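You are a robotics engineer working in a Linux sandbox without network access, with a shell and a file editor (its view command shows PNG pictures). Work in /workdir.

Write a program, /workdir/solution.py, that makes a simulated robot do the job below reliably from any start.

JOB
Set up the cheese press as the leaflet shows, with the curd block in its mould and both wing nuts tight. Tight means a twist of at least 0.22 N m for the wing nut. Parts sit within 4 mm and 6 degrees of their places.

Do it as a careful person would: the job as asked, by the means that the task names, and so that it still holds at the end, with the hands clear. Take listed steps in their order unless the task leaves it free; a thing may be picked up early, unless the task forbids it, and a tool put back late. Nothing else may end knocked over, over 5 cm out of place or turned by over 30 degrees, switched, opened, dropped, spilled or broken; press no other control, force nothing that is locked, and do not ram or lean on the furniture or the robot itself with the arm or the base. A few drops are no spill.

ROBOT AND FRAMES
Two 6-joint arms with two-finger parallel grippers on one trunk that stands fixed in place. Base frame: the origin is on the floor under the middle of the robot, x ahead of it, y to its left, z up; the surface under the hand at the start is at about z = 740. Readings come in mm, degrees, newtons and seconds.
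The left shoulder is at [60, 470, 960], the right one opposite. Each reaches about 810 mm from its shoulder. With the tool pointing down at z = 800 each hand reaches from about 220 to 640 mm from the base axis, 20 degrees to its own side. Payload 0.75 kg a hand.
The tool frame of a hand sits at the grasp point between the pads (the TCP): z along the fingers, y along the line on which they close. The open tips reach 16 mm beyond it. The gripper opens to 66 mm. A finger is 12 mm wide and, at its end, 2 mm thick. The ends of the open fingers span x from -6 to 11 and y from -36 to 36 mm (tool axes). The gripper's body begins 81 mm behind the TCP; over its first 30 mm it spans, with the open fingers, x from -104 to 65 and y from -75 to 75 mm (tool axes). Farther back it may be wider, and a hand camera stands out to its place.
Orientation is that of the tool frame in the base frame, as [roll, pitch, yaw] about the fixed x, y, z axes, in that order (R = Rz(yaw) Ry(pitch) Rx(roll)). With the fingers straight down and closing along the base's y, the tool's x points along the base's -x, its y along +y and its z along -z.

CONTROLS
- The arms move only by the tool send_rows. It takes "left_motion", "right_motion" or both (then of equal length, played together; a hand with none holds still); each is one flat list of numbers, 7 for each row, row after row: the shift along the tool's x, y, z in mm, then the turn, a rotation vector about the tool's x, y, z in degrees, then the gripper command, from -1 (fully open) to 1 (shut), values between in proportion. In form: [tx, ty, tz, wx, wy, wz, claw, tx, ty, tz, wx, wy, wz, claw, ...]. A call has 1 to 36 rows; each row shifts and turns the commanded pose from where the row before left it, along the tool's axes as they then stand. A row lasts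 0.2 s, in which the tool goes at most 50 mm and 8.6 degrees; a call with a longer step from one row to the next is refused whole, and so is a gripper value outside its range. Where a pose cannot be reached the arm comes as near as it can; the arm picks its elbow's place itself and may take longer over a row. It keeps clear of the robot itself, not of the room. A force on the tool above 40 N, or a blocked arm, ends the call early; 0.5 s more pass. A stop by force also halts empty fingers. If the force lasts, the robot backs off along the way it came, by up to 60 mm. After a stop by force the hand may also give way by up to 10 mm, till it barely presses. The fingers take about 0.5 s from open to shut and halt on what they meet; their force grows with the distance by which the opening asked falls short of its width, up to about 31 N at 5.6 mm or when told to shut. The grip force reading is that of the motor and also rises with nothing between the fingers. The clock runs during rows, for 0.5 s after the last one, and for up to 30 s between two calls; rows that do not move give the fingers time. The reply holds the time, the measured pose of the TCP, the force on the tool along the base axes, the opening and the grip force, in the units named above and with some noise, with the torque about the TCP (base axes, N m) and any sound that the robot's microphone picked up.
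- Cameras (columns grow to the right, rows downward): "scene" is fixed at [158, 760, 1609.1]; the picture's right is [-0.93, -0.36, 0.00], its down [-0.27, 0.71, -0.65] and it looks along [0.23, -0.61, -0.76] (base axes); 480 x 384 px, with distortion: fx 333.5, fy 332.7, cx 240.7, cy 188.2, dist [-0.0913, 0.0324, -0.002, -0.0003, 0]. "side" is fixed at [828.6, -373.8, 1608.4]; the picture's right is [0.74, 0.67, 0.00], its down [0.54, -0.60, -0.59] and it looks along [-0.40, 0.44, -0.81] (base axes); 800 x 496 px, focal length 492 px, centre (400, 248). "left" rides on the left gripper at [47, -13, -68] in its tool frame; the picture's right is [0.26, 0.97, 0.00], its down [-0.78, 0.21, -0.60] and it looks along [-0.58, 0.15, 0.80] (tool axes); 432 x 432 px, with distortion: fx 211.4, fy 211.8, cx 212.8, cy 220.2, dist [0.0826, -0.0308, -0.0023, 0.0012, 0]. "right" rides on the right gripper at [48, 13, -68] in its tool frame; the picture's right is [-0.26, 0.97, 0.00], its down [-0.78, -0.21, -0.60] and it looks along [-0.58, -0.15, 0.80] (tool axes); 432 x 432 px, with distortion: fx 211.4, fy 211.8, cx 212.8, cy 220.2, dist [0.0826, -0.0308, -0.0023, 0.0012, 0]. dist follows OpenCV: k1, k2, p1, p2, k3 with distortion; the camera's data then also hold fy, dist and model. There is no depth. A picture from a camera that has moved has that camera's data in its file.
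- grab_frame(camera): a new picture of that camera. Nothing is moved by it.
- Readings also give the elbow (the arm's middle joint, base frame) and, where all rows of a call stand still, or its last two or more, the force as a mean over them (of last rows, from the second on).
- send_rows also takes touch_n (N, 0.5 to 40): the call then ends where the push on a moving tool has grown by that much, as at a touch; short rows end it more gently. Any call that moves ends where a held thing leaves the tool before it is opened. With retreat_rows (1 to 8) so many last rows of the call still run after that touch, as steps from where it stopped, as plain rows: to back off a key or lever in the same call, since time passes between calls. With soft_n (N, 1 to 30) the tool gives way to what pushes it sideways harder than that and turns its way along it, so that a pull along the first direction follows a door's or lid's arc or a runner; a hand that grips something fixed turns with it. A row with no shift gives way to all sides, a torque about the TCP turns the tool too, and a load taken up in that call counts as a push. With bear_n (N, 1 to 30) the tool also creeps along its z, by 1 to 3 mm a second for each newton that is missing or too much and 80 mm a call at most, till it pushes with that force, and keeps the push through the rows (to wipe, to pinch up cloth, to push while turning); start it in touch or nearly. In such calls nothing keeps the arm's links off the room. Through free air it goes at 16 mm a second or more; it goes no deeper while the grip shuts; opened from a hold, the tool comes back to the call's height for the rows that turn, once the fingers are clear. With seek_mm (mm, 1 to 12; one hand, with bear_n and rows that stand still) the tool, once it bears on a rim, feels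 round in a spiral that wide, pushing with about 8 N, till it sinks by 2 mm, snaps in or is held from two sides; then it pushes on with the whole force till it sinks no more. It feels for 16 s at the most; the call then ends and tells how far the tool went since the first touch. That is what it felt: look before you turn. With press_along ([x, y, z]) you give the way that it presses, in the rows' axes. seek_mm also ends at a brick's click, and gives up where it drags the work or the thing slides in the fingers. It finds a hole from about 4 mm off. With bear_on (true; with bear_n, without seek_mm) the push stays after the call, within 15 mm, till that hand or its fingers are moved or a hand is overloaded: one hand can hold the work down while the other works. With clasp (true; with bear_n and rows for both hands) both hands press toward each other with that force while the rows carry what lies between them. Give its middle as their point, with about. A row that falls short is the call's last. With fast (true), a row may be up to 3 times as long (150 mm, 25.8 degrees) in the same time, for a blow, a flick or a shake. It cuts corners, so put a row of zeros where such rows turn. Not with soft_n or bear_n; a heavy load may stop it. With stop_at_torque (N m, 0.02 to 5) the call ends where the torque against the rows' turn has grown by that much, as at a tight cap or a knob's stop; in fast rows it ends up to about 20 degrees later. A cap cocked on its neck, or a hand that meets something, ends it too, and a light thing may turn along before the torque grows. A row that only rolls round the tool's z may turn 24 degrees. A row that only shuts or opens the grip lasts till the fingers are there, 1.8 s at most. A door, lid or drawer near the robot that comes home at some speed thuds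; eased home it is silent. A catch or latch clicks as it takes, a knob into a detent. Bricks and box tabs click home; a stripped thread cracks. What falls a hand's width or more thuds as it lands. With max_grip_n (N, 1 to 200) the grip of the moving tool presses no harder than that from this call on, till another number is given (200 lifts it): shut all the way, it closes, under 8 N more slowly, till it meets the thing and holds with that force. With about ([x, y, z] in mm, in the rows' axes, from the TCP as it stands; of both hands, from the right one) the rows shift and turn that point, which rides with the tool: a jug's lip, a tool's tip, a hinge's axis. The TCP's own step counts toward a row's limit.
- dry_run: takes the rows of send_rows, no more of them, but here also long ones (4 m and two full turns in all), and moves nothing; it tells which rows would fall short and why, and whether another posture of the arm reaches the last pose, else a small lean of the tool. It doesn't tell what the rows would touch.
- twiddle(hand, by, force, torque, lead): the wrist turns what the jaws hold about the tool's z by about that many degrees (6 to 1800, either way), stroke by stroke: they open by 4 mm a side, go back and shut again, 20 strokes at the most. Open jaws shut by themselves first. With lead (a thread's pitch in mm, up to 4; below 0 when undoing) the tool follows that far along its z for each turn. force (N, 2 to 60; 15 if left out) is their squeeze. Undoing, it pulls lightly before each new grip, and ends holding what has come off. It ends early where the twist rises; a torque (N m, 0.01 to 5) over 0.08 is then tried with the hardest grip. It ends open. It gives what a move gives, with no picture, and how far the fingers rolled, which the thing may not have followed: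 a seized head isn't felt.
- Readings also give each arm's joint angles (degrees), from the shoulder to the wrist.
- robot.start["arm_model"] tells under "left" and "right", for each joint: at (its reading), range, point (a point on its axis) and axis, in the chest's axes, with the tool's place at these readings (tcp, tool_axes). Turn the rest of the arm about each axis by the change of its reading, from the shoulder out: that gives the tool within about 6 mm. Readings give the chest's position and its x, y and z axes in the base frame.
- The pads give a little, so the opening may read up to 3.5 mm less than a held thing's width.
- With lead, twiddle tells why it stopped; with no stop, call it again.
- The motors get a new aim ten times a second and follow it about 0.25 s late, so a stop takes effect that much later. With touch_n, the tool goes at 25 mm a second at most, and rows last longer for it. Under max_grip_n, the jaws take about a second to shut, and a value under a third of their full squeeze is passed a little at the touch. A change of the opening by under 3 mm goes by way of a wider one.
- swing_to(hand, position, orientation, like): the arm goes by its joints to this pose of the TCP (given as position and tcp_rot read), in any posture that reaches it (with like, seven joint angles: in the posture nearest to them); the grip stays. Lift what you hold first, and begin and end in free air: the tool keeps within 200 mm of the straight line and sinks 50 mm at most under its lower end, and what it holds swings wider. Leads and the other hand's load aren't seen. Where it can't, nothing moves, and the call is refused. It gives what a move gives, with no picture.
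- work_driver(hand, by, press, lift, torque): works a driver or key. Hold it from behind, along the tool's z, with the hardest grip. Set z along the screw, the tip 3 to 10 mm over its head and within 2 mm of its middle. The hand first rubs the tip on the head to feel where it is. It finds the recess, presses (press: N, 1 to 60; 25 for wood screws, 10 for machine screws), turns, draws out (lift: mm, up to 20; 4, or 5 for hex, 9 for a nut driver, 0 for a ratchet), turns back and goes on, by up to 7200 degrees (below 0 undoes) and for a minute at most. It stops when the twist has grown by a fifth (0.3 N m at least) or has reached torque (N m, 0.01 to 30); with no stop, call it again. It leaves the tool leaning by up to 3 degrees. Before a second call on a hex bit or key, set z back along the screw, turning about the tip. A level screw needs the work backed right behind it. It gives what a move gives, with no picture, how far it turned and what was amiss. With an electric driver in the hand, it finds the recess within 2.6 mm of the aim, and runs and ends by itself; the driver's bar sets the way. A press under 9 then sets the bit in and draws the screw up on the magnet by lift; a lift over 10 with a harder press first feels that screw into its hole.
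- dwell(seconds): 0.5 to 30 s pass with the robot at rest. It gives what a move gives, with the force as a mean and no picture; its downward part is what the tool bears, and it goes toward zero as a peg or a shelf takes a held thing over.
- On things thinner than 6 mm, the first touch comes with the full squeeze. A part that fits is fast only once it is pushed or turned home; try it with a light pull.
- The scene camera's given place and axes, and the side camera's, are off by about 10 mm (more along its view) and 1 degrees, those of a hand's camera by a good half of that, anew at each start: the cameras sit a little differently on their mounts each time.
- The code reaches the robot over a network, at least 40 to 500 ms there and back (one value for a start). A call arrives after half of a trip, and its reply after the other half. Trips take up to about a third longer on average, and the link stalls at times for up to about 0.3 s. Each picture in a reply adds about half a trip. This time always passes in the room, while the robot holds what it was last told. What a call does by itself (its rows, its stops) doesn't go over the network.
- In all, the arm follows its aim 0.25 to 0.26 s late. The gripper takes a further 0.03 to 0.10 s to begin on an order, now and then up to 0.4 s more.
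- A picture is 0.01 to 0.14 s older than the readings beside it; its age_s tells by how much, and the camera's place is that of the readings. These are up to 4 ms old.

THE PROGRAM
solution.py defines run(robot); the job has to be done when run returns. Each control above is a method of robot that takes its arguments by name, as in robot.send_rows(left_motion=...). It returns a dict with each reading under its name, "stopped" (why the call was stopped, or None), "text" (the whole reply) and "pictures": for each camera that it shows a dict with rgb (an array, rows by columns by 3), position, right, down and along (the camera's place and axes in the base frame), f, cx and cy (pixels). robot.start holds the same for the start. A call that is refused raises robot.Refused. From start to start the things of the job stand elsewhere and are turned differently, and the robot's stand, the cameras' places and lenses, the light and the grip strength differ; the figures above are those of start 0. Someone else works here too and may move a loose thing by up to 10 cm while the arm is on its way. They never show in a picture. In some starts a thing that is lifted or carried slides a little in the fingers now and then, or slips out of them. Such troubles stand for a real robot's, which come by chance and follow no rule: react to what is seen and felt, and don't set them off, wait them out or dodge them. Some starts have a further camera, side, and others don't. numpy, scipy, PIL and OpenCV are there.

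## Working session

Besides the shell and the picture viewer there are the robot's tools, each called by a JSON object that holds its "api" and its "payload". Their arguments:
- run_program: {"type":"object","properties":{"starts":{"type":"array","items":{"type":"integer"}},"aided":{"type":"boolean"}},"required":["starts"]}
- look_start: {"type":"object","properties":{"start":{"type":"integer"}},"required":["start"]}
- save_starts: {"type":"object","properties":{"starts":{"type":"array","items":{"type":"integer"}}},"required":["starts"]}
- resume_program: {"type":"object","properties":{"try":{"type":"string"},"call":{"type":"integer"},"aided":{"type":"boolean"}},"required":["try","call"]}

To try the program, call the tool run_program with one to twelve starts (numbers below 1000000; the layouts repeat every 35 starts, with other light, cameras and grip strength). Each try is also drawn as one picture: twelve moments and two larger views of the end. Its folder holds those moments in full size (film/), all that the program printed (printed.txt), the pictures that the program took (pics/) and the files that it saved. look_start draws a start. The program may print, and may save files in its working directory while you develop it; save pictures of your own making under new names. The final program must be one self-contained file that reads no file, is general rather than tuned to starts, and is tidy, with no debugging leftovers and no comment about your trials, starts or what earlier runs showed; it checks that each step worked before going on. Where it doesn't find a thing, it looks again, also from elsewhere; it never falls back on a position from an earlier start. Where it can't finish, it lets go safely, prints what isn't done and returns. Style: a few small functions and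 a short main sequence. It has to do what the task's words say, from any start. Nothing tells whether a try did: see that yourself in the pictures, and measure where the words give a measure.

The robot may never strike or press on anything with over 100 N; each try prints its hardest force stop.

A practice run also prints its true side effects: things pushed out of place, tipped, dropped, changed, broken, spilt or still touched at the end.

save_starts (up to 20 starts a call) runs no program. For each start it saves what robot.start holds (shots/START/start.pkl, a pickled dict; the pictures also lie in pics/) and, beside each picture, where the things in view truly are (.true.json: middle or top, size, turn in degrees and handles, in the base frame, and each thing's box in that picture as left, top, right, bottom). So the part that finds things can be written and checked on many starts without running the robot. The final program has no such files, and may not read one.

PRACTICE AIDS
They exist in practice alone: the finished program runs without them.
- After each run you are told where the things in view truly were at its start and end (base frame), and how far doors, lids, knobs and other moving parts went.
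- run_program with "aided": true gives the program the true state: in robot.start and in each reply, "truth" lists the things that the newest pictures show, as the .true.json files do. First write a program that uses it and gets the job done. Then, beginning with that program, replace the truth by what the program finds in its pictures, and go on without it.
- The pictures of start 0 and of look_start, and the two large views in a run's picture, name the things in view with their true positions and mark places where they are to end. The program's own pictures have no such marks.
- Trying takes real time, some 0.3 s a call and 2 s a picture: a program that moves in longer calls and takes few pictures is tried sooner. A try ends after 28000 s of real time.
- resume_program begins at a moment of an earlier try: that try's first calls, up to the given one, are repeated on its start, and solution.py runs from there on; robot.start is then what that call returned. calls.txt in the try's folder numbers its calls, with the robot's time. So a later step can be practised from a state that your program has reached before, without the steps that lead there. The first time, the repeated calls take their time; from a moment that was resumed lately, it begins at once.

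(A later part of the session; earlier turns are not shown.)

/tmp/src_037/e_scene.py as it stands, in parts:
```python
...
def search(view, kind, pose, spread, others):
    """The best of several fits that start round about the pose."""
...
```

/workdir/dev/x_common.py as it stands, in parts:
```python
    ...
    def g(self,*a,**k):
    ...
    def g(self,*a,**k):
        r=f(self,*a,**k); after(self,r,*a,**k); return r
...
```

```bash
cd /workdir; for r in runs/039_start*; do echo "== $r"; awk '/pick nut/&&!/t0\) [LR]0/&&!/t1\) [LR]0/{p=1} p&&/pick nut|see nut|sunk|trimmed|!!|put_down|at nut|push/{print} /at nut/{p=0}' $r/trace.txt | sed 's/  */ /g; s/{.*//; s/Mishap the//; s/ q0/q/; s/sh[0-9.]*//' | paste -sd' ' | sed 's/ \([0-9]* pick\)/\n\1/g' | cut -c1-260; done
```

```text
== runs/039_start26

338 pick nut(683,107,740|111 t0) L45 c11.7 ->(420,170,740|140 t0)  341 see nut [-2.3 2.2 0.1 0.1 0.1 -1.6]q.67    344 sunk [1.1 -0.4 0.4] F [-6.9 3.2 3.2]  362 at nut(413,162,753|98 t60) [402.8 161.0 747.5]  
501 pick nut(413,162,753|98 t60) L80 c40.2 ->(510,20,740|2 t0)  503 see nut [1.7 0.9 -1.9 -1.0 -0.3 0.7]q.89    511 trimmed [-0.4 -3.0 3.4]  515 sunk [1.6 -2.3 -0.6] F [-1.3 1.4 2.2]  523 trimmed [-3.5 -10.2 4.4]  525 !!  nut was not caught   537 at nut(435,15
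537 pick nut(435,152,749|-66 t90) L70 c34.4 ->(240,110,740|118 t0)  539 see nut [0.1 0.7 1.3 -2.2 0.3 0.7]q.70    547 sunk [2.8 1.4 2.0] F [-11.7 9.1 20.4]  554 !!  nut was not caught   566 at nut(468,154,749|141 t90) [475.2 163.4 748.9]  
566 pick nut(468,154,749|141 t90) L45 c38.4 ->(510,-40,740|-1 t0)  568 see nut [0.6 1.4 -0.3 0.8 0.8 0.1]q.62    572 sunk [1.7 -0.7 0.7] F [-2.2 1.7 1.9]  574 !!  nut was not caught   586 at nut(469,138,740|-83 t0) [469.2 137.7 751.7]  
639 pick nut(448,76,740|-127 t0) L20 c21.9 ->(240,-130,740|-118 t0)  641 see nut [-1.0 2.1 -0.1 0.2 -0.2 0.4]q.74    645 sunk [0.8 0.2 0.2] F [0.2 -1.2 1.5]  647 put_down  657 sunk [-3.1 -0.9 4.0] F [-2.4 7.3 5.7]  661 see nut [1.1 1.6 0.4 -0.2 -0.3 -0.2]q.65 
664 pick nut(237,-130,740|-119 t0) R0 c4.2 ->(397,-110,908|-172 t0)  666 see nut [2.4 1.9 -1.0 -0.7 -0.1 -0.5]q.64    670 sunk [0.0 -0.4 0.8] F [-0.3 1.3 2.5]  677 sunk [0.3 -0.2 0.3] F [0.3 0.4 1.7]  677 trimmed [0.3 -0.2 0.3]  682 sunk [1.1 0.3 1.5] F [-0.7 
752 pick nut(343,282,749|123 t90) L60 c10.3 ->(390,290,740|151 t0)  755 see nut [-0.3 1.0 -0.5 -0.8 0.6 -0.2]q.66    762 sunk [4.8 -1.2 0.5] F [-1.5 0.5 1.7]  770 trimmed [6.4 0.1 7.4]  772 !!  nut was not caught   784 at nut(307,271,749|-175 t90) [306.5 282.2
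784 pick nut(307,271,749|-175 t90) L45 c13.9 ->(330,260,740|142 t0)  786 see nut [-1.1 0.6 -0.1 0.7 1.1 -0.1]q.71    794 trimmed [0.9 3.1 3.8]  798 sunk [1.7 2.8 0.3] F [-3.3 3.0 4.5]  804 !!  nut was not caught   816 at nut(301,263,749|-152 t90) [295.2 273.3 
816 pick nut(301,263,749|-152 t90) L60 c19.7 ->(420,200,740|-37 t0)  819 see nut [0.8 0.6 -2.7 1.0 0.8 0.6]q.50    827 sunk [-1.4 0.8 1.5] F [-6.2 5.2 11.8]  829 !!  nut was not caught   843 at nut(304,254,740|-63 t0) [303.6 254.1 751.7] 
== runs/039_start29

529 pick nut(499,-256,753|-146 t60) R70 c14.2 ->(420,-340,740|-160 t0)  531 see nut [-0.2 -0.2 0.8 -0.1 2.0 -2.7]q.65    538 sunk [0.9 0.8 -0.4] F [-0.7 -0.9 1.9]  540 put_down  549 sunk [3.6 0.1 3.5] F [-5.3 -2.8 11.1]  566 at nut(428,-341,740|24 t0) [427.6 -
769 pick nut(689,-106,740|114 t0) R45 c13.1 ->(480,-250,740|-152 t0)  772 see nut [-1.2 5.0 -0.2 -0.1 0.2 -2.0]q.68    777 sunk [1.4 -0.1 0.6] F [-4.4 -3.8 1.9]  779 put_down  789 sunk [4.3 1.5 3.1] F [-5.2 -2.8 8.8]  793 see nut [-0.3 -0.2 -0.2 -0.7 -0.1 -0.2
796 pick nut(488,-247,740|-153 t1) R0 c0.3 ->(280,15,902|-166 t0)  798 see nut [0.3 0.4 0.1 -0.8 -0.3 0.3]q.59    803 sunk [2.6 0.9 0.6] F [-1.0 -0.3 1.7]  815 sunk [-0.5 -1.1 -1.6] F [2.5 5.4 0.3]  816 trimmed [0.1 -0.2 -0.8]  820 sunk [0.9 1.3 1.4] F [0.2 0.
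== runs/039_start31

720 pick nut(255,-233,753|-165 t60) R130 c32.8 ->(300,-280,740|-97 t0)  722 see nut [-0.2 1.8 0.7 -1.2 -0.4 -0.7]q.73    727 sunk [0.1 0.1 5.3] F [-0.7 -2.1 1.8]  727 !!  fingers do not get round the nut   739 at nut(255,-233,753|-165 t60) [252.8 -223.4 747.5]
739 pick nut(255,-233,753|-165 t60) R130 c36.6 ->(360,-280,740|-103 t0)  741 see nut [0.4 1.8 1.2 -1.1 -0.6 1.3]q.71    747 sunk [-1.0 -1.9 0.6] F [-1.1 -1.7 1.3]  753 !!  nut was not caught   765 at nut(238,-202,749|74 t90) [249.6 -205.7 748.9]  
765 pick nut(238,-202,749|74 t90) R60 c11.3 ->(420,-310,740|24 t0)  767 see nut [0.7 -0.1 -0.2 -0.3 -0.6 -0.5]q.73    780 sunk [1.2 0.5 1.2] F [-4.5 -8.2 28.2]  783 !!  nut was not caught   795 at nut(225,-197,740|-11 t0) [224.8 -196.9 751.7] 
== runs/039_start32

642 pick nut(541,-413,753|-132 t60) R90 c23.3 ->(510,-460,740|-179 t0)  645 see nut [1.5 -0.9 0.8 -0.0 -0.5 -0.1]q.64    649 sunk [-0.9 -2.5 -0.0] F [3.9 -2.6 10.2]  658 !!  arm was held up   659 put_down  669 sunk [1.0 0.8 2.2] F [-2.7 0.5 5.4]  688 at nut(53
688 pick nut(537,-452,753|-130 t60) R70 c14.1 ->(510,-400,740|144 t0)  690 see nut [-1.5 0.1 1.7 0.7 0.7 -1.6]q.66    698 trimmed [1.9 6.3 1.6]  700 sunk [2.7 -0.8 0.5] F [-1.3 0.2 2.1]  703 put_down  717 sunk [5.1 -0.9 0.6] F [-4.2 0.6 13.4]  734 at nut(516,-
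== runs/039_start33

686 pick nut(400,-240,749|104 t90) R60 c10.7 ->(360,-280,740|32 t0)  688 see nut [0.5 -0.1 0.2 1.0 -0.4 0.4]q.75    693 sunk [1.6 -1.5 0.8] F [-0.1 -1.2 1.9]  696 put_down  705 !!  part has left the fingers   721 at nut(385,-254,753|116 t60) [394.2 -249.5 747.
721 pick nut(385,-254,753|116 t60) R80 c15.1 ->(390,-280,740|-15 t0)  723 see nut [0.2 -0.9 -0.4 -0.9 -1.1 4.4]q.68    732 sunk [2.2 2.1 0.9] F [-2.9 -2.5 9.3]  740 !!  nut was not caught   752 at nut(372,-251,749|121 t90) [381.6 -244.7 748.9]  
752 pick nut(372,-251,749|121 t90) R50 c12.9 ->(450,-310,740|22 t0)  754 see nut [0.1 0.2 -0.1 0.4 0.1 0.9]q.72    764 sunk [1.6 0.2 1.0] F [-6.2 -6.0 14.2]  767 put_down  775 !!  part has left the fingers   791 at nut(452,-288,740|-87 t0) [451.9 -287.6 751.7]
== runs/039_start34

673 pick nut(398,-390,749|144 t90) R45 c10.1 ->(450,-430,740|6 t0)  675 see nut [-0.2 -0.3 2.3 -0.9 1.0 0.1]q.78    679 sunk [0.5 0.5 1.0] F [-4.7 -0.9 8.5]  681 !!  nut was not caught   693 at nut(411,-388,749|-14 t90) [408.4 -399.6 748.9]  
693 pick nut(411,-388,749|-14 t90) R45 c14.2 ->(360,-340,740|23 t0)  695 see nut [0.3 1.1 1.7 2.5 0.8 0.9]q.73    699 sunk [-0.5 -0.3 0.9] F [-9.9 -1.9 18.7]  701 put_down  710 !!  part has left the fingers   726 at nut(403,-365,740|-23 t0) [402.7 -365.0 751.7
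```

```bash
cd /workdir; for k in grid mould curd block bar sleeve; do echo "== $k"; grep -H "CHECK $k" runs/03[4-9]_start*/trace.txt | sed 's/runs.//; s/.trace.txt: */ /' | python3 -c "
import sys,re
good=[];
for l in sys.stdin:
    q=float(re.search(r' q(-?[\d.]+)',l)[1]); m=re.search(r'true\[(.*?)\] y(-?\d+) t(\d+)',l); e=[float(x) for x in re.search(r'\[(.*?)\]',l)[1].split()]
    seat=dict(grid=35,mould=47,curd=47,block=87,bar=127,sleeve=145)['$k']
    ok=m and abs(float(m[1].split()[2])-seat)<2.5 and int(m[3])%180<3
    if ok and q>.5: good.append((q,e[2]))
    else: print('  ',l.strip()[:170])
print('   good',len(good),'q',min(good)[0],'z',min(g[1] for g in good),max(g[1] for g in good))
"; done
```

```text
== grid
   good 25 q 0.85 z -2.1 -1.4
== mould
   035_start74 164   CHECK mould [-0.5 -0.2 -0.1 0.2 -0.2 0.0] q0.50 sh0.56 true[0.6 0.8 47.0] y0 t0 err[-0.0 -0.4 -0.1]
   035_start77 310   CHECK mould [4.1 -0.2 -3.0 -0.8 -3.6 -1.7] q0.41 sh0.56 true[-0.8 0.6 47.0] y0 t0 err[-1.8 -0.8 -3.1]
   036_start86 395   CHECK mould [0.7 -1.1 -0.1 0.0 -0.1 0.1] q0.40 sh0.49 true[-1.6 1.2 47.0] y0 t0 err[0.9 -0.1 -0.1]
   036_start87 349   CHECK mould [0.3 -0.0 0.5 -0.6 -0.4 -1.8] q0.38 sh0.81 true[-0.8 0.6 47.0] y0 t0 err[0.6 -0.8 0.5]
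   037_start28 258   CHECK mould [0.2 -0.1 -0.3 0.1 -0.1 0.3] q0.50 sh0.51 true[0.0 0.0 47.0] y0 t0 err[-0.2 0.1 -0.3]
   good 19 q 0.51 z -0.9 0.6
== curd
   035_start89 306   CHECK curd [0.5 -1.1 -5.3 -0.8 -1.0 0.2] q0.45 sh0.80 true[1.1 -2.0 47.0] y1 t0 err[-0.9 1.1 -5.3]
   036_start83 245   CHECK curd [-1.0 0.3 0.3 -0.0 -0.1 -0.2] q0.48 sh0.89 true[0.6 2.2 47.0] y0 t0 err[0.4 -2.5 0.3]
   036_start86 474   CHECK curd [0.4 -1.1 -2.4 0.1 0.2 0.2] q0.28 sh0.64 true[0.0 0.0 47.0] y0 t0 err[-0.5 1.1 -2.4]
   036_start87 431   CHECK curd [0.4 -0.2 -0.1 -0.2 -1.1 0.2] q0.45 sh0.93 true[-0.8 0.6 47.0] y1 t0 err[0.8 -0.5 -0.1]
   036_start88 323   CHECK curd [3.9 -0.5 -3.3 0.1 -0.0 1.2] q0.44 sh0.68 true[-3.6 0.1 47.0] y-1 t0 err[-0.3 0.4 -3.3]
   037_start23 253   CHECK curd [-0.2 0.6 2.4 0.2 -0.3 0.3] q0.45 sh1.00 true[1.6 -1.2 47.0] y-2 t0 err[-1.9 1.7 2.4]
   037_start25 230   CHECK curd [-0.2 0.1 -1.3 0.0 -0.2 0.7] q0.50 sh0.87 true[0.0 0.0 47.0] y0 t0 err[0.3 -0.1 -1.3]
   037_start27 272   CHECK curd [-0.9 0.3 2.0 0.2 -0.8 -0.4] q0.49 sh0.86 true[-1.0 2.0 47.0] y0 t0 err[2.2 -2.3 2.0]
   037_start28 290   CHECK curd [-1.8 -1.8 -2.3 0.1 0.1 0.2] q0.43 sh0.75 true[-2.1 3.9 47.0] y0 t0 err[3.9 -2.1 -2.3]
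   039_start34 361   CHECK curd [-1.0 -0.3 -4.4 0.2 0.4 1.1] q0.42 sh0.89 true[2.8 0.2 47.0] y0 t0 err[-1.9 0.1 -4.4]
   good 14 q 0.51 z -2.2 2.5
== block
   037_start24 538   CHECK block [1.0 0.1 0.4 0.5 -0.4 0.0] q0.43 sh0.94 true[2.3 -8.9 93.0] y1 t16 err[-1.4 8.9 -5.6]
   good 21 q 0.58 z 0.1 1.5
== bar
   036_start88 443   CHECK bar [1.4 -1.1 4.4 -0.0 0.3 -0.2] q0.52 sh0.69 true[-0.6 -0.8 97.0] y0 t0 err[2.0 -0.3 34.4]
   good 23 q 0.95 z -1.3 0.5
== sleeve
   036_start83 508   CHECK sleeve [-0.8 0.0 1.0 -1.9 2.6 0.1] q0.91 sh0.93 true[87.8 0.4 142.0] y24 t5 err[-0.1 -0.0 4.0]
   036_start88 500   CHECK sleeve [0.9 -0.9 -1.9 0.1 -0.6 0.2] q0.18 sh0.68 true[-88.8 0.3 115.0] y36 t0 err[0.5 -1.4 28.1]
   039_start32 562   CHECK sleeve [-2.7 -0.7 0.0 -2.9 0.1 0.1] q0.76 sh0.69 true[88.6 -0.2 140.0] y-38 t5 err[-2.2 2.4 5.0]
   good 43 q 0.74 z 1.2 4.6
```

```bash
cd /workdir; wc -l src/*; cat src/g_work.py
```

```text
   86 src/a_geometry.py
  118 src/b_shapes.py
  205 src/c_view.py
  231 src/d_arm.py
  152 src/e_hunt.py
  119 src/e_scene.py
  228 src/f_plan.py
  582 src/g_work.py
 1721 total

# ---------------------------------------------------------------- the work

LOOKOUTS = ((290, 450, 15, 0), (300, 220, 0, -10), (280, 40, -10, 0), (420, 60, -45, 10), (460, 200, 0, 0), (480, 400, -15, -10))
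LATTICE = [np.array((x, y * side)) for side in (-1, 1) for y in (90, 270, 450) for x in (660, 490, 320)]
COUNTS = {kind: 1 + (kind in ("sleeve", "nut")) for kind in COLOURS}
NEAR, ASKEW, HELD = (6, 6, 0.7, 0.7, 0.7, 5), (3, 3, 3, 3, 3, 3), (3, 0.4, 3, 0.7, 5, 0.7)
STANDING, KNOWN = (3, 3, 2, 0.5, 0.5, 1.5), (0.4, 0.4, 0.4, 0.15, 0.15, 0.25)
SEATED, THREADED, ALONG_TABLE = (3, 3, 3, 2, 2, 2), (2, 2, 2, 0.3, 0.3, 40), (2, 2, 0.3, 0.01, 0.01, 0.01)
PITCH, TIGHT, FORK, PAD, IDLE = 1.25, 0.36, 26, 3.5, 52


class Bench:
    def __init__(self, robot):
        self.robot, self.parts = robot, []
        self.arms = [Arm(robot, side) for side in ("left", "right")]
        self.busy = self.arms[0]

    def use(self, arm):
        if arm is not self.busy:
            self.busy.park()
        self.busy = arm
        return arm

    def nearer(self, spot):
        return min(self.arms, key=lambda arm: norm(arm.shoulder[:2] - spot))

    def loose(self, *kinds):
        return [part for part in self.parts if part.kind in kinds and part.seat is None]

    @property
    def base(self):
        return self.loose("base")[0]

    def is_stationed(self, tolerance):
        return min(norm(ends - rods(STATION), axis=1).max() for ends in permutations(rods(self.base.pose))) < tolerance

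    def place(self, part, pose):
        """Notes where a part is; what is seated goes with the base."""
        part.pose = min((pose @ yaw for yaw in symmetries(part.kind)), key=lambda pose: norm(pose - part.pose))
        for other in self.parts:
            if other.seat is not None:
                other.pose = self.base.pose @ other.seat

    # ------------------------------------------------------------ looking

    def peer(self, spot, swing=0):
        """A picture of a spot on the table, from cruising height."""
        arm = self.use(self.nearer(spot))
        bearing, distance = arm.bearing(spot), norm(spot - arm.shoulder[:2])
        radius = np.clip(distance - 90, 260, 520)
        lean = np.clip((distance - radius - 90) / 6, -25, 15)
        arm.travel(arm.above(flat(*arm.shoulder[:2], bearing - swing / 4) @ shift(radius) @ turn("z", swing) @ downward(lean)))
        return arm.look()

    def stoop(self, part):
        """Up to three pictures of a part from different sides, from as close as the hand can safely come."""
        middle, others, views = apply(part.pose, part.shape.middle), solids(self.parts) + [PLATFORM], []
        arm = self.use(self.nearer(middle[:2]))
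        for swing in (0, 50, -50, 100, -100, 150, -150):
            for back, lean in product(np.arange(70, 230, 20) + part.shape.radius, (0, 15, -15, 30, 45)):
                tool = flat(*middle[:2], arm.bearing(middle) + swing, middle[2]) @ downward(lean) @ shift(15, 0, -back)
                eye = apply(inv(PLATFORM[1]) @ tool, arm.mount[:3, 3])
                if (len(views) < 3 and arm.slack(tool) > 5 and gap(hand(OPEN), tool, others) > 25
                        and not PLATFORM[0].hides([middle - (0, 0, TABLE)], eye)[0]):
                    arm.travel(tool)
                    views.append(arm.look())
                    break
        return views

    def refit(self, view, part, spread=NEAR):
        """Corrects a part's pose by a picture. False if it does not show where it should, None if that place is hidden."""
        pose = part.pose
        if spread != KNOWN and part.kind != "curd" and pose[2, 3] < TABLE + 6 and pose[2, 2] > 0.995:
            pose = flat(*part.spot, heading(pose[:, 0]))
        elif spread != KNOWN and part.kind != "base" and pose[2, 2] < 0.995:
            spread = ASKEW
        spread = np.maximum(spread, {"curd": (0, 0, 4, 6, 6, 0), "nut": (0, 0, 0, 0, 0, 20)}.get(part.kind, 0))
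        found = search(view, part.kind, pose, spread, solids(self.parts, part))
        if found.quality < 0.22 or found.share < 0.08:
            return False if found.share > 0.15 else None
        self.place(part, found.pose)
        return True

    def miss(self, part):
        """A part that does not show from close by is sought from above. If it is there after all, it is trusted next time."""
        if norm(part.spot - part.missed) > 5:
            part.missed = part.spot
            raise Mishap(f"the {part.kind} does not show where it was")

    def confirm(self, arm, part, spread=NEAR):
        """A close look before the hand goes down."""
        planned, part.doubtful = part.spot, True
        if not self.refit(arm.look(), part, spread):
            self.miss(part)
        if norm(part.spot - planned) > 12:
            raise Mishap(f"the {part.kind} has moved")

    def relocate(self, part):
        """Looks for a part where it was believed to be, and then all over the table. It may lie anyhow."""
        if part.kind == "base":
            return self.relocate_base(part)
        known, last, best = [other for other in self.parts if other is not part], part.pose, (0.22, None)
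        seats = [seat_on(self.base.pose, part.kind, side) for side in (1, -1)[:COUNTS[part.kind]]]
        spots = sorted(LATTICE, key=lambda spot: norm(spot - part.spot) + 200 * (self.nearer(spot) is not self.nearer(part.spot)))
        for spot in [part.spot] + spots:
            views = [self.peer(spot, swing) for swing in (40, 0, -40)]
            found = hunt(views, part, known, seats, [last] + [other.pose for other in find(views, part.kind, known)])
            if found[0][0] > max(best[0] - 0.05, 0.17):
                part.pose = found[0][1]
                best = max(best, hunt(views + self.stoop(part), part, known, seats, [pose for _, pose in found[:3]])[0], key=lambda pair: pair[0])
            if best[0] > (0.5 if part.failed or part.kind == "sleeve" else 0.38):
                break
        if best[1] is None:
            raise Stuck(f"the {part.kind} cannot be found")
        part.pose = best[1]
        part.pose = max(equivalents(part), key=lambda pose: round(pose[2, 2], 2))

    def relocate_base(self, base):
        views = [self.peer(base.spot)]
        if self.refit(views[0], base, LEVEL):
            return
        known = [part for part in self.parts if part is not base and part.seat is None]
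        for spot, swing in [(base.spot, 40), (base.spot, -40)] + [(spot, swing) for swing in (0, 35) for spot in LATTICE]:
            views.append(self.peer(spot, swing))
            for found in find(views[-2:], "base", known):
                return self.place(base, found.pose)
        raise Stuck("the base cannot be found")

    def inspect(self, arm, part):
        """Measures how the part lies in the hand, where it may have slid or swung, and returns the picture."""
        view, believed, spin = arm.look(), arm.pose @ inv(part.hold), 20 * (part.kind == "nut")
        pads, slides = arm.pose @ shift(3, 0, 8), np.arange(-3, part.shape.corners[:, 2].max() / 2.5 + 3, 3)
        starts = [shift(z=-slide) @ pads @ turn("y", swing) @ inv(pads) @ believed @ turn("z", yaw)
                  for slide, swing, yaw in product(slides, (0, 7, -7, 15, -15), {0, spin, -spin})]
        colour, freedom = (0, 80) if part.kind == "block" else (0.5, 200)
        found = max((view.fit(part.shape, start, np.add(HELD, (0, 0, 0, 0, 0, spin / 2))) for start in starts),
                    key=lambda found: found.quality + colour * view.agreement(part.kind, found.pose)
                    - norm(untwist(inv(believed) @ found.pose)[:5]) / freedom)
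        part.pose, part.hold = found.pose, inv(found.pose) @ arm.pose
        if found.quality < 0.3 or norm(untwist(inv(believed) @ found.pose)[3:5]) > 12:
            raise Mishap(f"the {part.kind} has shifted in the fingers")
        return view

    # ------------------------------------------------------------ handling

    def pick(self, part, way):
        """Takes a part as planned, after a close look."""
        arm, part.pose = self.use(way.arm), way.source
        arm.opening = way.opening
        arm.travel(way.source @ way.approach @ BACK)
        self.confirm(arm, part)
        tool = part.pose @ way.approach
        if arm.slack(tool) < 0:
            part.doubtful = False
            raise Mishap(f"the {part.kind} is too far for this grip")
        part.failed.append(way.width)
        arm.move(tool @ shift(z=-27))
        arm.trim(tool @ shift(z=-27), 1.5)
        arm.move(tool @ shift(z=-8), 6)
        if arm.sink(tool) > 4.5:
            raise Mishap(f"the fingers do not get round the {part.kind}")
        arm.ease()
        if abs(arm.force[2]) < 5:
            arm.trim(tool, 2)
        hold = way.hold @ shift(*(inv(tool) @ arm.pose)[:3, 3] * (1, 0, 1))
        arm.grip(0, max_grip_n=12 if part.kind == "curd" else 200)
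        width = min(way.width, FITS[part.kind].width)
        if not max(width - 3.5, 1.5) < arm.width < way.width + 3:
            arm.grip(way.opening)
            raise Mishap(f"the {part.kind} was not caught")
        part.hold, part.failed, arm.least_width = hold, [], max(width - 5, 1.5)
        arm.lift(30, 12)

    def carry(self, arm, part, goal):
        """Takes the tool to the goal low over the table, and higher where something is in the way."""
        others = solids(self.parts, part) + [PLATFORM]

        def clear(tool):
            pose = tool @ inv(part.hold)
            return (apply(pose, part.shape.corners)[:, 2].min() > TABLE + 25 and gap(hand(loosened(part.kind)), tool, others) > 16
                    and min(gap(part.shape, shift(z=-slide) @ pose, others) for slide in (0, 22)) > 16)

        change = arm.solve(goal) - arm.joints
        path = [arm.true_pose(arm.joints + k * change) for k in np.linspace(0, 1, 2 + int(max(abs(change) / (3, 5, 5, 8, 8, 8))))]
        heights = [next((z for z in np.arange(tool[2, 3], CRUISE, 12) if clear(arm.above(tool, z))), CRUISE) for tool in path]
        path = [arm.above(tool, max(heights[max(i - 1, 0):i + 3])) for i, tool in enumerate(path)]
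        arm.follow(line(arm.pose, path[0], 25) + path[1:] + line(path[-1], goal, 25))

    def let_go(self, arm, part):
        part.pose, part.hold, arm.least_width = arm.pose @ inv(part.hold), None, -math.inf
        opening = min(arm.width + 11, OPEN)
        arm.grip(opening, max_grip_n=200)
        if part.kind == "curd" and arm.width < opening - 3:
            self.free_fingers(arm, opening)
            self.distrust(part)
            raise Mishap("the fingertips have met the mould")
        if abs(arm.pose[2, 1]) > 0.55:  # the part rests on the lower finger and has to slide off
            arm.grip(OPEN)
            tip = shift(*apply(arm.pose, (4, -33 * np.sign(arm.pose[2, 1]), 14.5)))
            swing = [tip @ righting(arm.pose, angle) @ inv(tip) @ arm.pose for angle in np.linspace(0, tilt(-arm.pose[:, 2]), 12)]
            arm.follow(takewhile(lambda tool: arm.slack(tool) > 0, swing), free=False)
        arm.lift(55)

    def free_fingers(self, arm, opening):
        """Rises by steps with the fingers drawn in, until they can open."""
        for _ in range(5):
            arm.grip(36, max_grip_n=12)
            arm.lift(10, 4)
            arm.grip(opening, max_grip_n=200)
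            if arm.width > opening - 3:
                return

    def distrust(self, part):
        """The part of the stack that comes before this one is looked for afresh."""
        if part.kind in STACK[1:] and (below := self.seated(STACK[STACK.index(part.kind) - 1])):
            below.seat, below.doubtful = None, True

    def put_down(self, arm, part, goal):
        tool = goal @ landing(part.kind, part.hold)
        self.carry(arm, part, shift(z=30) @ tool)
        arm.sink(shift(z=-3) @ tool)
        arm.ease()
        self.let_go(arm, part)
        was_level, part.pose = tilt(part.pose[:, 2]) < 12, flat(*part.spot, heading(part.pose[:, 0]))
        part.doubtful = not (was_level and self.refit(arm.look(), part))

    def recover(self):
        """After a mishap: sets down what the hand still holds, and looks for whatever may have moved."""
        arm = self.busy
        for part in self.parts:
            if part.hold is not None and arm.least_width > -math.inf:
                arm.lift(40)
                held = Carry(0, arm, hold=part.hold, width=round(arm.width))
                way = plan_landing([held], part, held, solids(self.parts, part), [])
                if not way:
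                    raise Stuck(f"there is no room for the {part.kind}")
                self.put_down(arm, part, way.goal)
            elif part.hold is not None:
                fallen = arm.pose @ inv(part.hold)
                part.pose, part.hold = flat(*fallen[:2, 3], heading(fallen[:, 0])), None
        if arm.opening < OPEN and any(part.doubtful for part in self.parts):
            arm.lift(50)
            arm.grip(OPEN, max_grip_n=200)
        for part in self.parts:
            if part.doubtful:
                self.relocate(part)
                part.doubtful = False
                if part.kind in FITS and part.kind != "nut" and not self.lacking(part.kind):
                    self.adopt(part)

    def adopt(self, part):
        """A part may have come to rest just where it belongs."""
        for side, pose, yaw in product((1, -1), equivalents(part), symmetries(part.kind)):
            seat = seat_on(self.base.pose, part.kind, side) @ yaw
            error = untwist(inv(seat) @ pose)
            if norm(error[:2]) < 4.5 and abs(error[2]) < 3.5 and norm(error[3:5]) < 4 and abs(error[5]) < 6 + 10 * (part.kind == "sleeve"):
                part.pose, part.seat = seat, inv(self.base.pose) @ seat
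                return

    def sight_base(self, view, part, seat):
        """Like refit, in a picture past the held part. If that is to go on a rod, the rod's end tells most."""
        seen, rod = self.refit(view, self.base, KNOWN), self.base.pose @ shift(seat[0, 3])
        if part.kind in STUDS:
            found = max((view.fit(STUDS[part.kind], rod @ shift(x, y), ALONG_TABLE, solids([part]), spans=(4, 3, 2, 2))
                         for x, y in product((0, 4, -4), repeat=2)), key=lambda found: found.quality - norm((found.pose - rod)[:2, 3]) / 50)
            if found.quality > 0.6:
                self.place(self.base, shift(*(found.pose - rod)[:2, 3]) @ self.base.pose)
                return True
        return seen

    def insert(self, arm, part, seat):
        """Lowers the held part to its seat on the base. Where it does not go in, tries again a little to the side."""
        fit = FITS[part.kind]
        rise = fit.entry - fit.seat

        def tool(z, aside=(0, 0)):
            pose = shift(*aside, z) @ self.base.pose @ seat @ part.hold
< truncated lines 289-295 >
...          error = untwist(inv(self.base.pose @ seat) @ part.pose)
            return error[2] < depth + 5 and norm(error[3:5]) < 4

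        self.carry(arm, part, tool(rise + 40))
        self.base.doubtful, seen = True, [self.sight_base(self.inspect(arm, part), part, seat)]
        aside, drift = np.zeros(2), turn("z", arm.bearing(self.base.spot))[:2, 0] * 0.8
        for attempt in range(6):
            arm.steer([arm.solve(tool(rise + 16))])
            seen.append(self.sight_base(self.inspect(arm, part), part, seat))
            if False in seen and True not in seen:
                self.miss(self.base)
            arm.settle(tool(rise + {"curd": 8, "nut": 5.5}.get(part.kind, 4), aside))
            depth = rise + 9 - tip_height(part.hold) if part.kind == "curd" else fit.drop - 1
            home = tool(depth, aside - drift)
            if self.start_thread(arm, part, home) if part.kind == "nut" else arm.wriggle(home) and has_gone_in(depth):
                if part.kind == "curd":
                    arm.hover(tool(depth))
                else:
                    arm.ease()
                self.base.doubtful = False
                return
            aside = turn("z", 137 * attempt)[:2, 0] * (0.5 + 0.2 * attempt) + np.clip(18 * part.pose[:2, 2], -1.6, 1.6)
            arm.move(arm.above(arm.pose, tool(rise + 16)[2, 3] + 6), 6, free=False)
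            seen = []
        self.distrust(part)
        raise Mishap(f"the {part.kind} does not go in")

    def is_seated(self, view, part, seat):
        self.refit(view, self.base, STANDING)
        goal, enclosed = self.base.pose @ seat, part.kind in ("curd", "block")
        found = sight(view, part.kind, goal, LEVEL if enclosed else SEATED, solids(self.parts, part))
        error = untwist(inv(goal) @ found.pose)
        return found.quality > 0.42 - 0.15 * enclosed and norm(error[:2]) < 5 and (enclosed or abs(error[2]) < 4.5)

    def start_thread(self, arm, nut, home):
        """Sets the nut on the rod's end and turns it under light pressure. True if it then holds against a pull."""
        if norm((home - arm.pose)[:2, 3]) > 3.5 or arm.sink(home) < 2:
            return False
        start, nut.turned, nut.bears = upright(arm.pose @ inv(nut.hold)), 165 - arm.joints[5], False
        arm.follow([start @ turn("z", 1400 * k) @ shift(2.2 * math.sin(math.pi * min(1.5 * k, 1)), 0, -4 - k)
                    @ turn("z", -(1400 + nut.turned) * k) @ nut.hold for k in np.linspace(0, 1, 45)[1:]], free=False)
        level = arm.pose
        for pull in range(2, 17, 2):
            arm.move(shift(z=pull) @ level, free=False)
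            rise = arm.pose[2, 3] - level[2, 3]
            if rise > 6 or arm.force[2] < -7 and rise < pull - 2:
                break
        held = rise < 6 or arm.force[2] < -9
        if held:
            arm.move(shift(z=-1) @ level, free=False)
        return held

    def straddle(self, arm, nut, offset=0.0):
        """Sets the half-open fingers to both sides of the hub, between the wings, with a stroke of the wrist ahead."""
        def stance():
            pose = flat(*nut.spot, heading(nut.pose[:, 0]), self.base.pose[2, 3] + ROD_TOP + 9)
            return min((pose @ yaw @ downward() @ shift(-offset) for yaw in symmetries("nut")), key=lambda tool: abs(arm.solve(tool)[5] + 80))

        self.use(arm).grip(OPEN)
        if offset or not arm.aligned or norm((stance() - arm.pose)[:3, 3]) > 8:
            arm.travel(shift(z=35) @ stance())
            self.sight_nut(arm.look(), nut)
            arm.settle(stance(), 1)
        else:
            arm.roll(arm.solve(stance())[5] - arm.goal[5], pace=22)
        arm.grip(FORK)
        if arm.width > FORK + 3:
            arm.grip(OPEN)
            arm.lift(35)
            raise Mishap("the fingers have met the nut's wings")

    def sight_nut(self, view, nut):
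        found = search(view, "nut", nut.pose, THREADED, solids(self.parts, nut))
        if found.quality < 0.18:
            nut.seat, nut.doubtful = None, True
            raise Mishap("the nut is not on its rod")
        nut.pose = upright(found.pose)
        nut.seat = inv(self.base.pose) @ nut.pose

    def advance(self, nut, angle):
        """Notes how far the nut went with a stroke of that angle, the first part of which is idle."""
        angle = max(angle - IDLE, 0)
        nut.pose = nut.pose @ shift(z=-PITCH * angle / 360) @ turn("z", -angle)
        nut.seat, nut.turned = inv(self.base.pose) @ nut.pose, nut.turned + angle

    def tow(self, tow):
        """Pinches a rod and draws the base along."""
        arm, base = self.use(tow.arm), self.base
        arm.opening = 40
        arm.travel(shift(z=85) @ tow.tools[0])
        self.confirm(arm, base)
        slip = min(rods(base.pose) - rods(tow.track[0])[0], key=norm)
        tools = [shift(*slip * k) @ tool for k, tool in zip(np.linspace(1, 0, len(tow.tools)), tow.tools)]
        arm.settle(tools[0], 1.5)
        arm.grip(0)
        lead = np.zeros(3)
        for tool in tools[1:] + tools[-1:] * 2:
            if not 4 < arm.width < 11 or arm.slack(shift(*lead) @ tool) < 0 or not arm.follow([shift(*lead) @ tool], free=False):
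                break
            lead += 0.6 * (tool[:3, 3] - arm.pose[:3, 3])
            lead *= min(1, 70 / (norm(lead) + 1e-9))
        arm.ease()
        self.place(base, tow.track[np.argmin([norm(tool[:3, 3] - arm.pose[:3, 3]) for tool in tools])])
        arm.grip(40)
        arm.lift(85)

    def push(self, part):
        """Slides a part that no grip can take with the shut fingers."""
        arm, start, end = plan_push(self.arms, part, solids(self.parts, part))
        if not arm:
            raise Stuck(f"the {part.kind} is out of reach")
        self.use(arm).opening = OPEN
        arm.travel(arm.above(start, start[2, 3] + 100))
        self.confirm(arm, part)
        arm.grip(0)
        arm.move(shift(z=45) @ start)
        level = shift(z=max(arm.sink(start) - 4, 0))
        arm.follow(line(level @ start, level @ end, 8), free=False)
        part.pose, part.failed = shift(*(end - start)[:2, 3] * 0.6) @ part.pose, [0] * (part.failed.count(0) + 1)
        arm.ease()

    def move_aside(self, part, side=1, taboo=()):
        """Sets a part down in a free place from where it can be seated. False if no hand can take it."""
        taker = plan_taker(self.arms, part, self.base.pose if self.is_stationed(25) else STATION, side)
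        way = plan_shift(self.arms, part, taker, solids(self.parts, part), [(SHAPES["base"], STATION), *taboo])
        if way:
            self.pick(part, way)
            self.put_down(way.arm, part, way.goal)
        return bool(way)

    def make_accessible(self, part, side):
        """Moves the part to a handier place, or else takes off a mould that it is caught in, or moves a neighbour, or pushes the part."""
        if np.count_nonzero(part.failed) < 3 and self.move_aside(part, side):
            return
        mould = self.seated("mould")
        if part.kind == "curd" and mould and norm(apply(inv(mould.pose) @ part.pose, part.shape.middle) - mould.shape.middle) < 12:
            mould.seat = None
            self.move_aside(mould)
            return
        neighbours = [other for other in self.loose(*FITS) if other is not part and gap(part.shape, part.pose, solids([other])) < 45]
        crowded = next(pickups(self.arms, part, solids(set(self.parts) - {part, *neighbours})), None)
        if np.count_nonzero(part.failed) > 2 or not (crowded and any(map(self.move_aside, neighbours))):
            self.push(part)

    # ------------------------------------------------------------ steps, each true once it is done

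    def survey(self):
        """Finds the parts, and with their help the arms' joint offsets."""
        views = []
        self.arms[1].park()
        for arm, (x, y, yaw, lean) in product(self.arms, LOOKOUTS):
            self.use(arm).travel(flat(x, y * arm.sign, yaw * arm.sign, CRUISE + 5) @ downward(lean))
            views.append(arm.look())
        for kinds, spread in ((("leaflet", "base", "bar", "mould", "board", "grid", "block"), ROUGH), (COUNTS, LEVEL)):
            self.parts = []
            for kind in kinds:
                self.parts += find(views, kind, self.parts, COUNTS[kind], spread)
            calibrate(self.arms, self.parts)
            for view in views:
                view.pose = view.arm.true_pose(view.joints) @ view.arm.mount
        for kind in ("base", "bar", "mould", "block", "curd", "sleeve", "nut"):
            while len(self.loose(kind)) < COUNTS[kind]:
                self.parts.append(Part(kind, flat(560, 300 if kind in ("mould", "curd") else -300, 0)))
                self.relocate(self.parts[-1])
        return True

    def uncover_grid(self):
        """Takes the curd off the grid, where it may lie and even hide it."""
        curd = self.loose("curd")[0]
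        if not self.loose("grid"):
            self.parts.append(Part("grid", flat(*curd.spot, heading(curd.pose[:, 0]))))
        grid = self.loose("grid")[0]
        if gap(curd.shape, curd.pose, solids([grid])) > 4:
            return True
        if not self.move_aside(curd):
            self.push(curd)
        grid.doubtful = True

    def fetch_base(self):
        """Brings the base to where the hands can stand upright over both rods."""
        if self.is_stationed(13):
            return True
        tow, track, blocking = plan_tows(self.arms, self.base, [part for part in self.parts if part is not self.base and part.seat is None])
        if not any(self.move_aside(part, taboo=track) for part in blocking):
            self.tow(tow)
            for part in blocking:
                part.doubtful = True

    def seated(self, kind, side=0):
        return next((part for part in self.parts if part.kind == kind and part.seat is not None
                     and side * (part.spot - self.base.spot)[1] >= 0), None)

    def lacking(self, kind):
        """The first part of the stack that has to be seated before this one and is not."""
        return next((below for below in takewhile(kind.__ne__, STACK) if not self.seated(below)), None)

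    def install(self, kind, side=0):
        if self.seated(kind, side):
            return True
        if not self.is_stationed(25) and not self.fetch_base():
            return False
        if below := self.lacking(kind):
            self.install(below)
            return False
        for stray in self.loose(*FITS.keys() - {kind}):
            if bottoms(stray.shape, stray.pose) > 25 and norm(stray.spot - self.base.spot) < 120:
                return self.make_accessible(stray, 1)
        seat = seat_on(self.base.pose, kind, side)
        ways = [(plan_seating(self.arms, part, seat, solids(self.parts, part)), part) for part in self.loose(kind)]
        way, part = min(ways, key=lambda pair: (pair[1].pose[2, 3] < TABLE + 25, pair[0].cost if pair[0] else 100 + norm(pair[1].spot - seat[:2, 3])))
        if not way or part.failed and way.cost > 8:
            return self.make_accessible(part, side)
        arm, seat = way.arm, inv(self.base.pose) @ way.goal
        self.use(arm).opening = OPEN
        arm.travel(shift(z=FITS[kind].entry - FITS[kind].seat + 40) @ way.goal @ way.hold)
        self.confirm(arm, self.base, STANDING)
        self.base.doubtful = False
        self.pick(part, way)
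        self.insert(arm, part, seat)
        if kind == "nut":
            seat, part.arm = inv(self.base.pose) @ upright(arm.pose @ inv(part.hold)), arm
        self.let_go(arm, part)
        if kind == "nut" or self.is_seated(arm.look(), part, seat):
            part.seat, part.pose, part.doubtful = seat, self.base.pose @ seat, False

    def run_down(self, side, angle=math.inf):
        """Spins a nut on by its wings until it has made that angle or begins to bear."""
        if not self.install("nut", side):
            return False
        nut = self.seated("nut", side)
        while nut.turned < angle and not nut.bears:
            if nut.turned > 3600:
                nut.seat, nut.doubtful = None, True
                raise Mishap("the nut turns without going down")
            self.straddle(nut.arm, nut)
            self.advance(nut, nut.arm.roll(165 - nut.arm.joints[5], pace=16 if nut.turned < 1600 else 5, stop_at_torque=0.13))
            nut.bears = nut.arm.stopped and nut.turned > 1400
        nut.arm.grip(OPEN)
        return True

    def tighten(self, side):
        """Pushes both wings round in small steps until the twist is well above the mark."""
        if not self.run_down(side):
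            return False
        nut = self.seated("nut", side)
        arm = nut.arm
        self.straddle(arm, nut, PAD)
        start, wrist, angle = arm.true_pose(arm.goal) @ shift(PAD), arm.joints[5], 25
        while arm.joints[5] < 160 and arm.torque[2] < TIGHT and norm(apply(arm.pose, (PAD, 0, 0))[:2] - nut.spot) < 6:
            angle += 3 if angle > IDLE - 15 else 6
            arm.follow([start @ turn("z", angle) @ shift(-PAD)], free=False)
        tight = arm.torque[2] >= TIGHT and angle > IDLE - 25
        self.advance(nut, arm.joints[5] - wrist)
        arm.roll(-15)
        arm.grip(OPEN)
        arm.lift(40)
        return tight

    def persist(self, step, *arguments):
        mishaps = []
        for _ in range(20):
            try:
                self.recover()
                if step(*arguments):
                    return
            except Mishap as mishap:
                mishaps.append(str(mishap))
                if mishaps.count(str(mishap)) > 5:
                    raise Stuck(mishap) from None
                print(f"Trying again: {mishap}.")
        raise Stuck("it went wrong too often")

    def withdraw(self):
        """Sets down what is held and takes the hands clear."""
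        for part in self.parts:
            part.doubtful = False
        for action in (self.recover, lambda: self.busy.grip(OPEN, max_grip_n=200), self.busy.park):
            with suppress(Exception):
                action()


def run(robot):
    bench = Bench(robot)
    steps = [("find the parts", bench.survey), ("uncover the grid", bench.uncover_grid), ("place the base", bench.fetch_base)]
    steps += [(f"fit the {kind}", bench.install, kind) for kind in STACK]
    steps += [("fit the right sleeve", bench.install, "sleeve", -1), ("fit the left sleeve", bench.install, "sleeve", 1),
              ("screw on the right nut", bench.run_down, -1, 1900), ("screw on the left nut", bench.run_down, 1),
              ("tighten the left nut", bench.tighten, 1), ("tighten the right nut", bench.tighten, -1),
              ("check the left nut", bench.tighten, 1), ("check the right nut", bench.tighten, -1)]
    try:
        while steps:
            bench.persist(*steps[0][1:])
            steps.pop(0)
        print("The press is set up.")
    except Exception as reason:
        print(f"Gave up: {reason}. Not done: {', '.join(step[0] for step in steps)}.")
    finally:
        bench.withdraw()
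```

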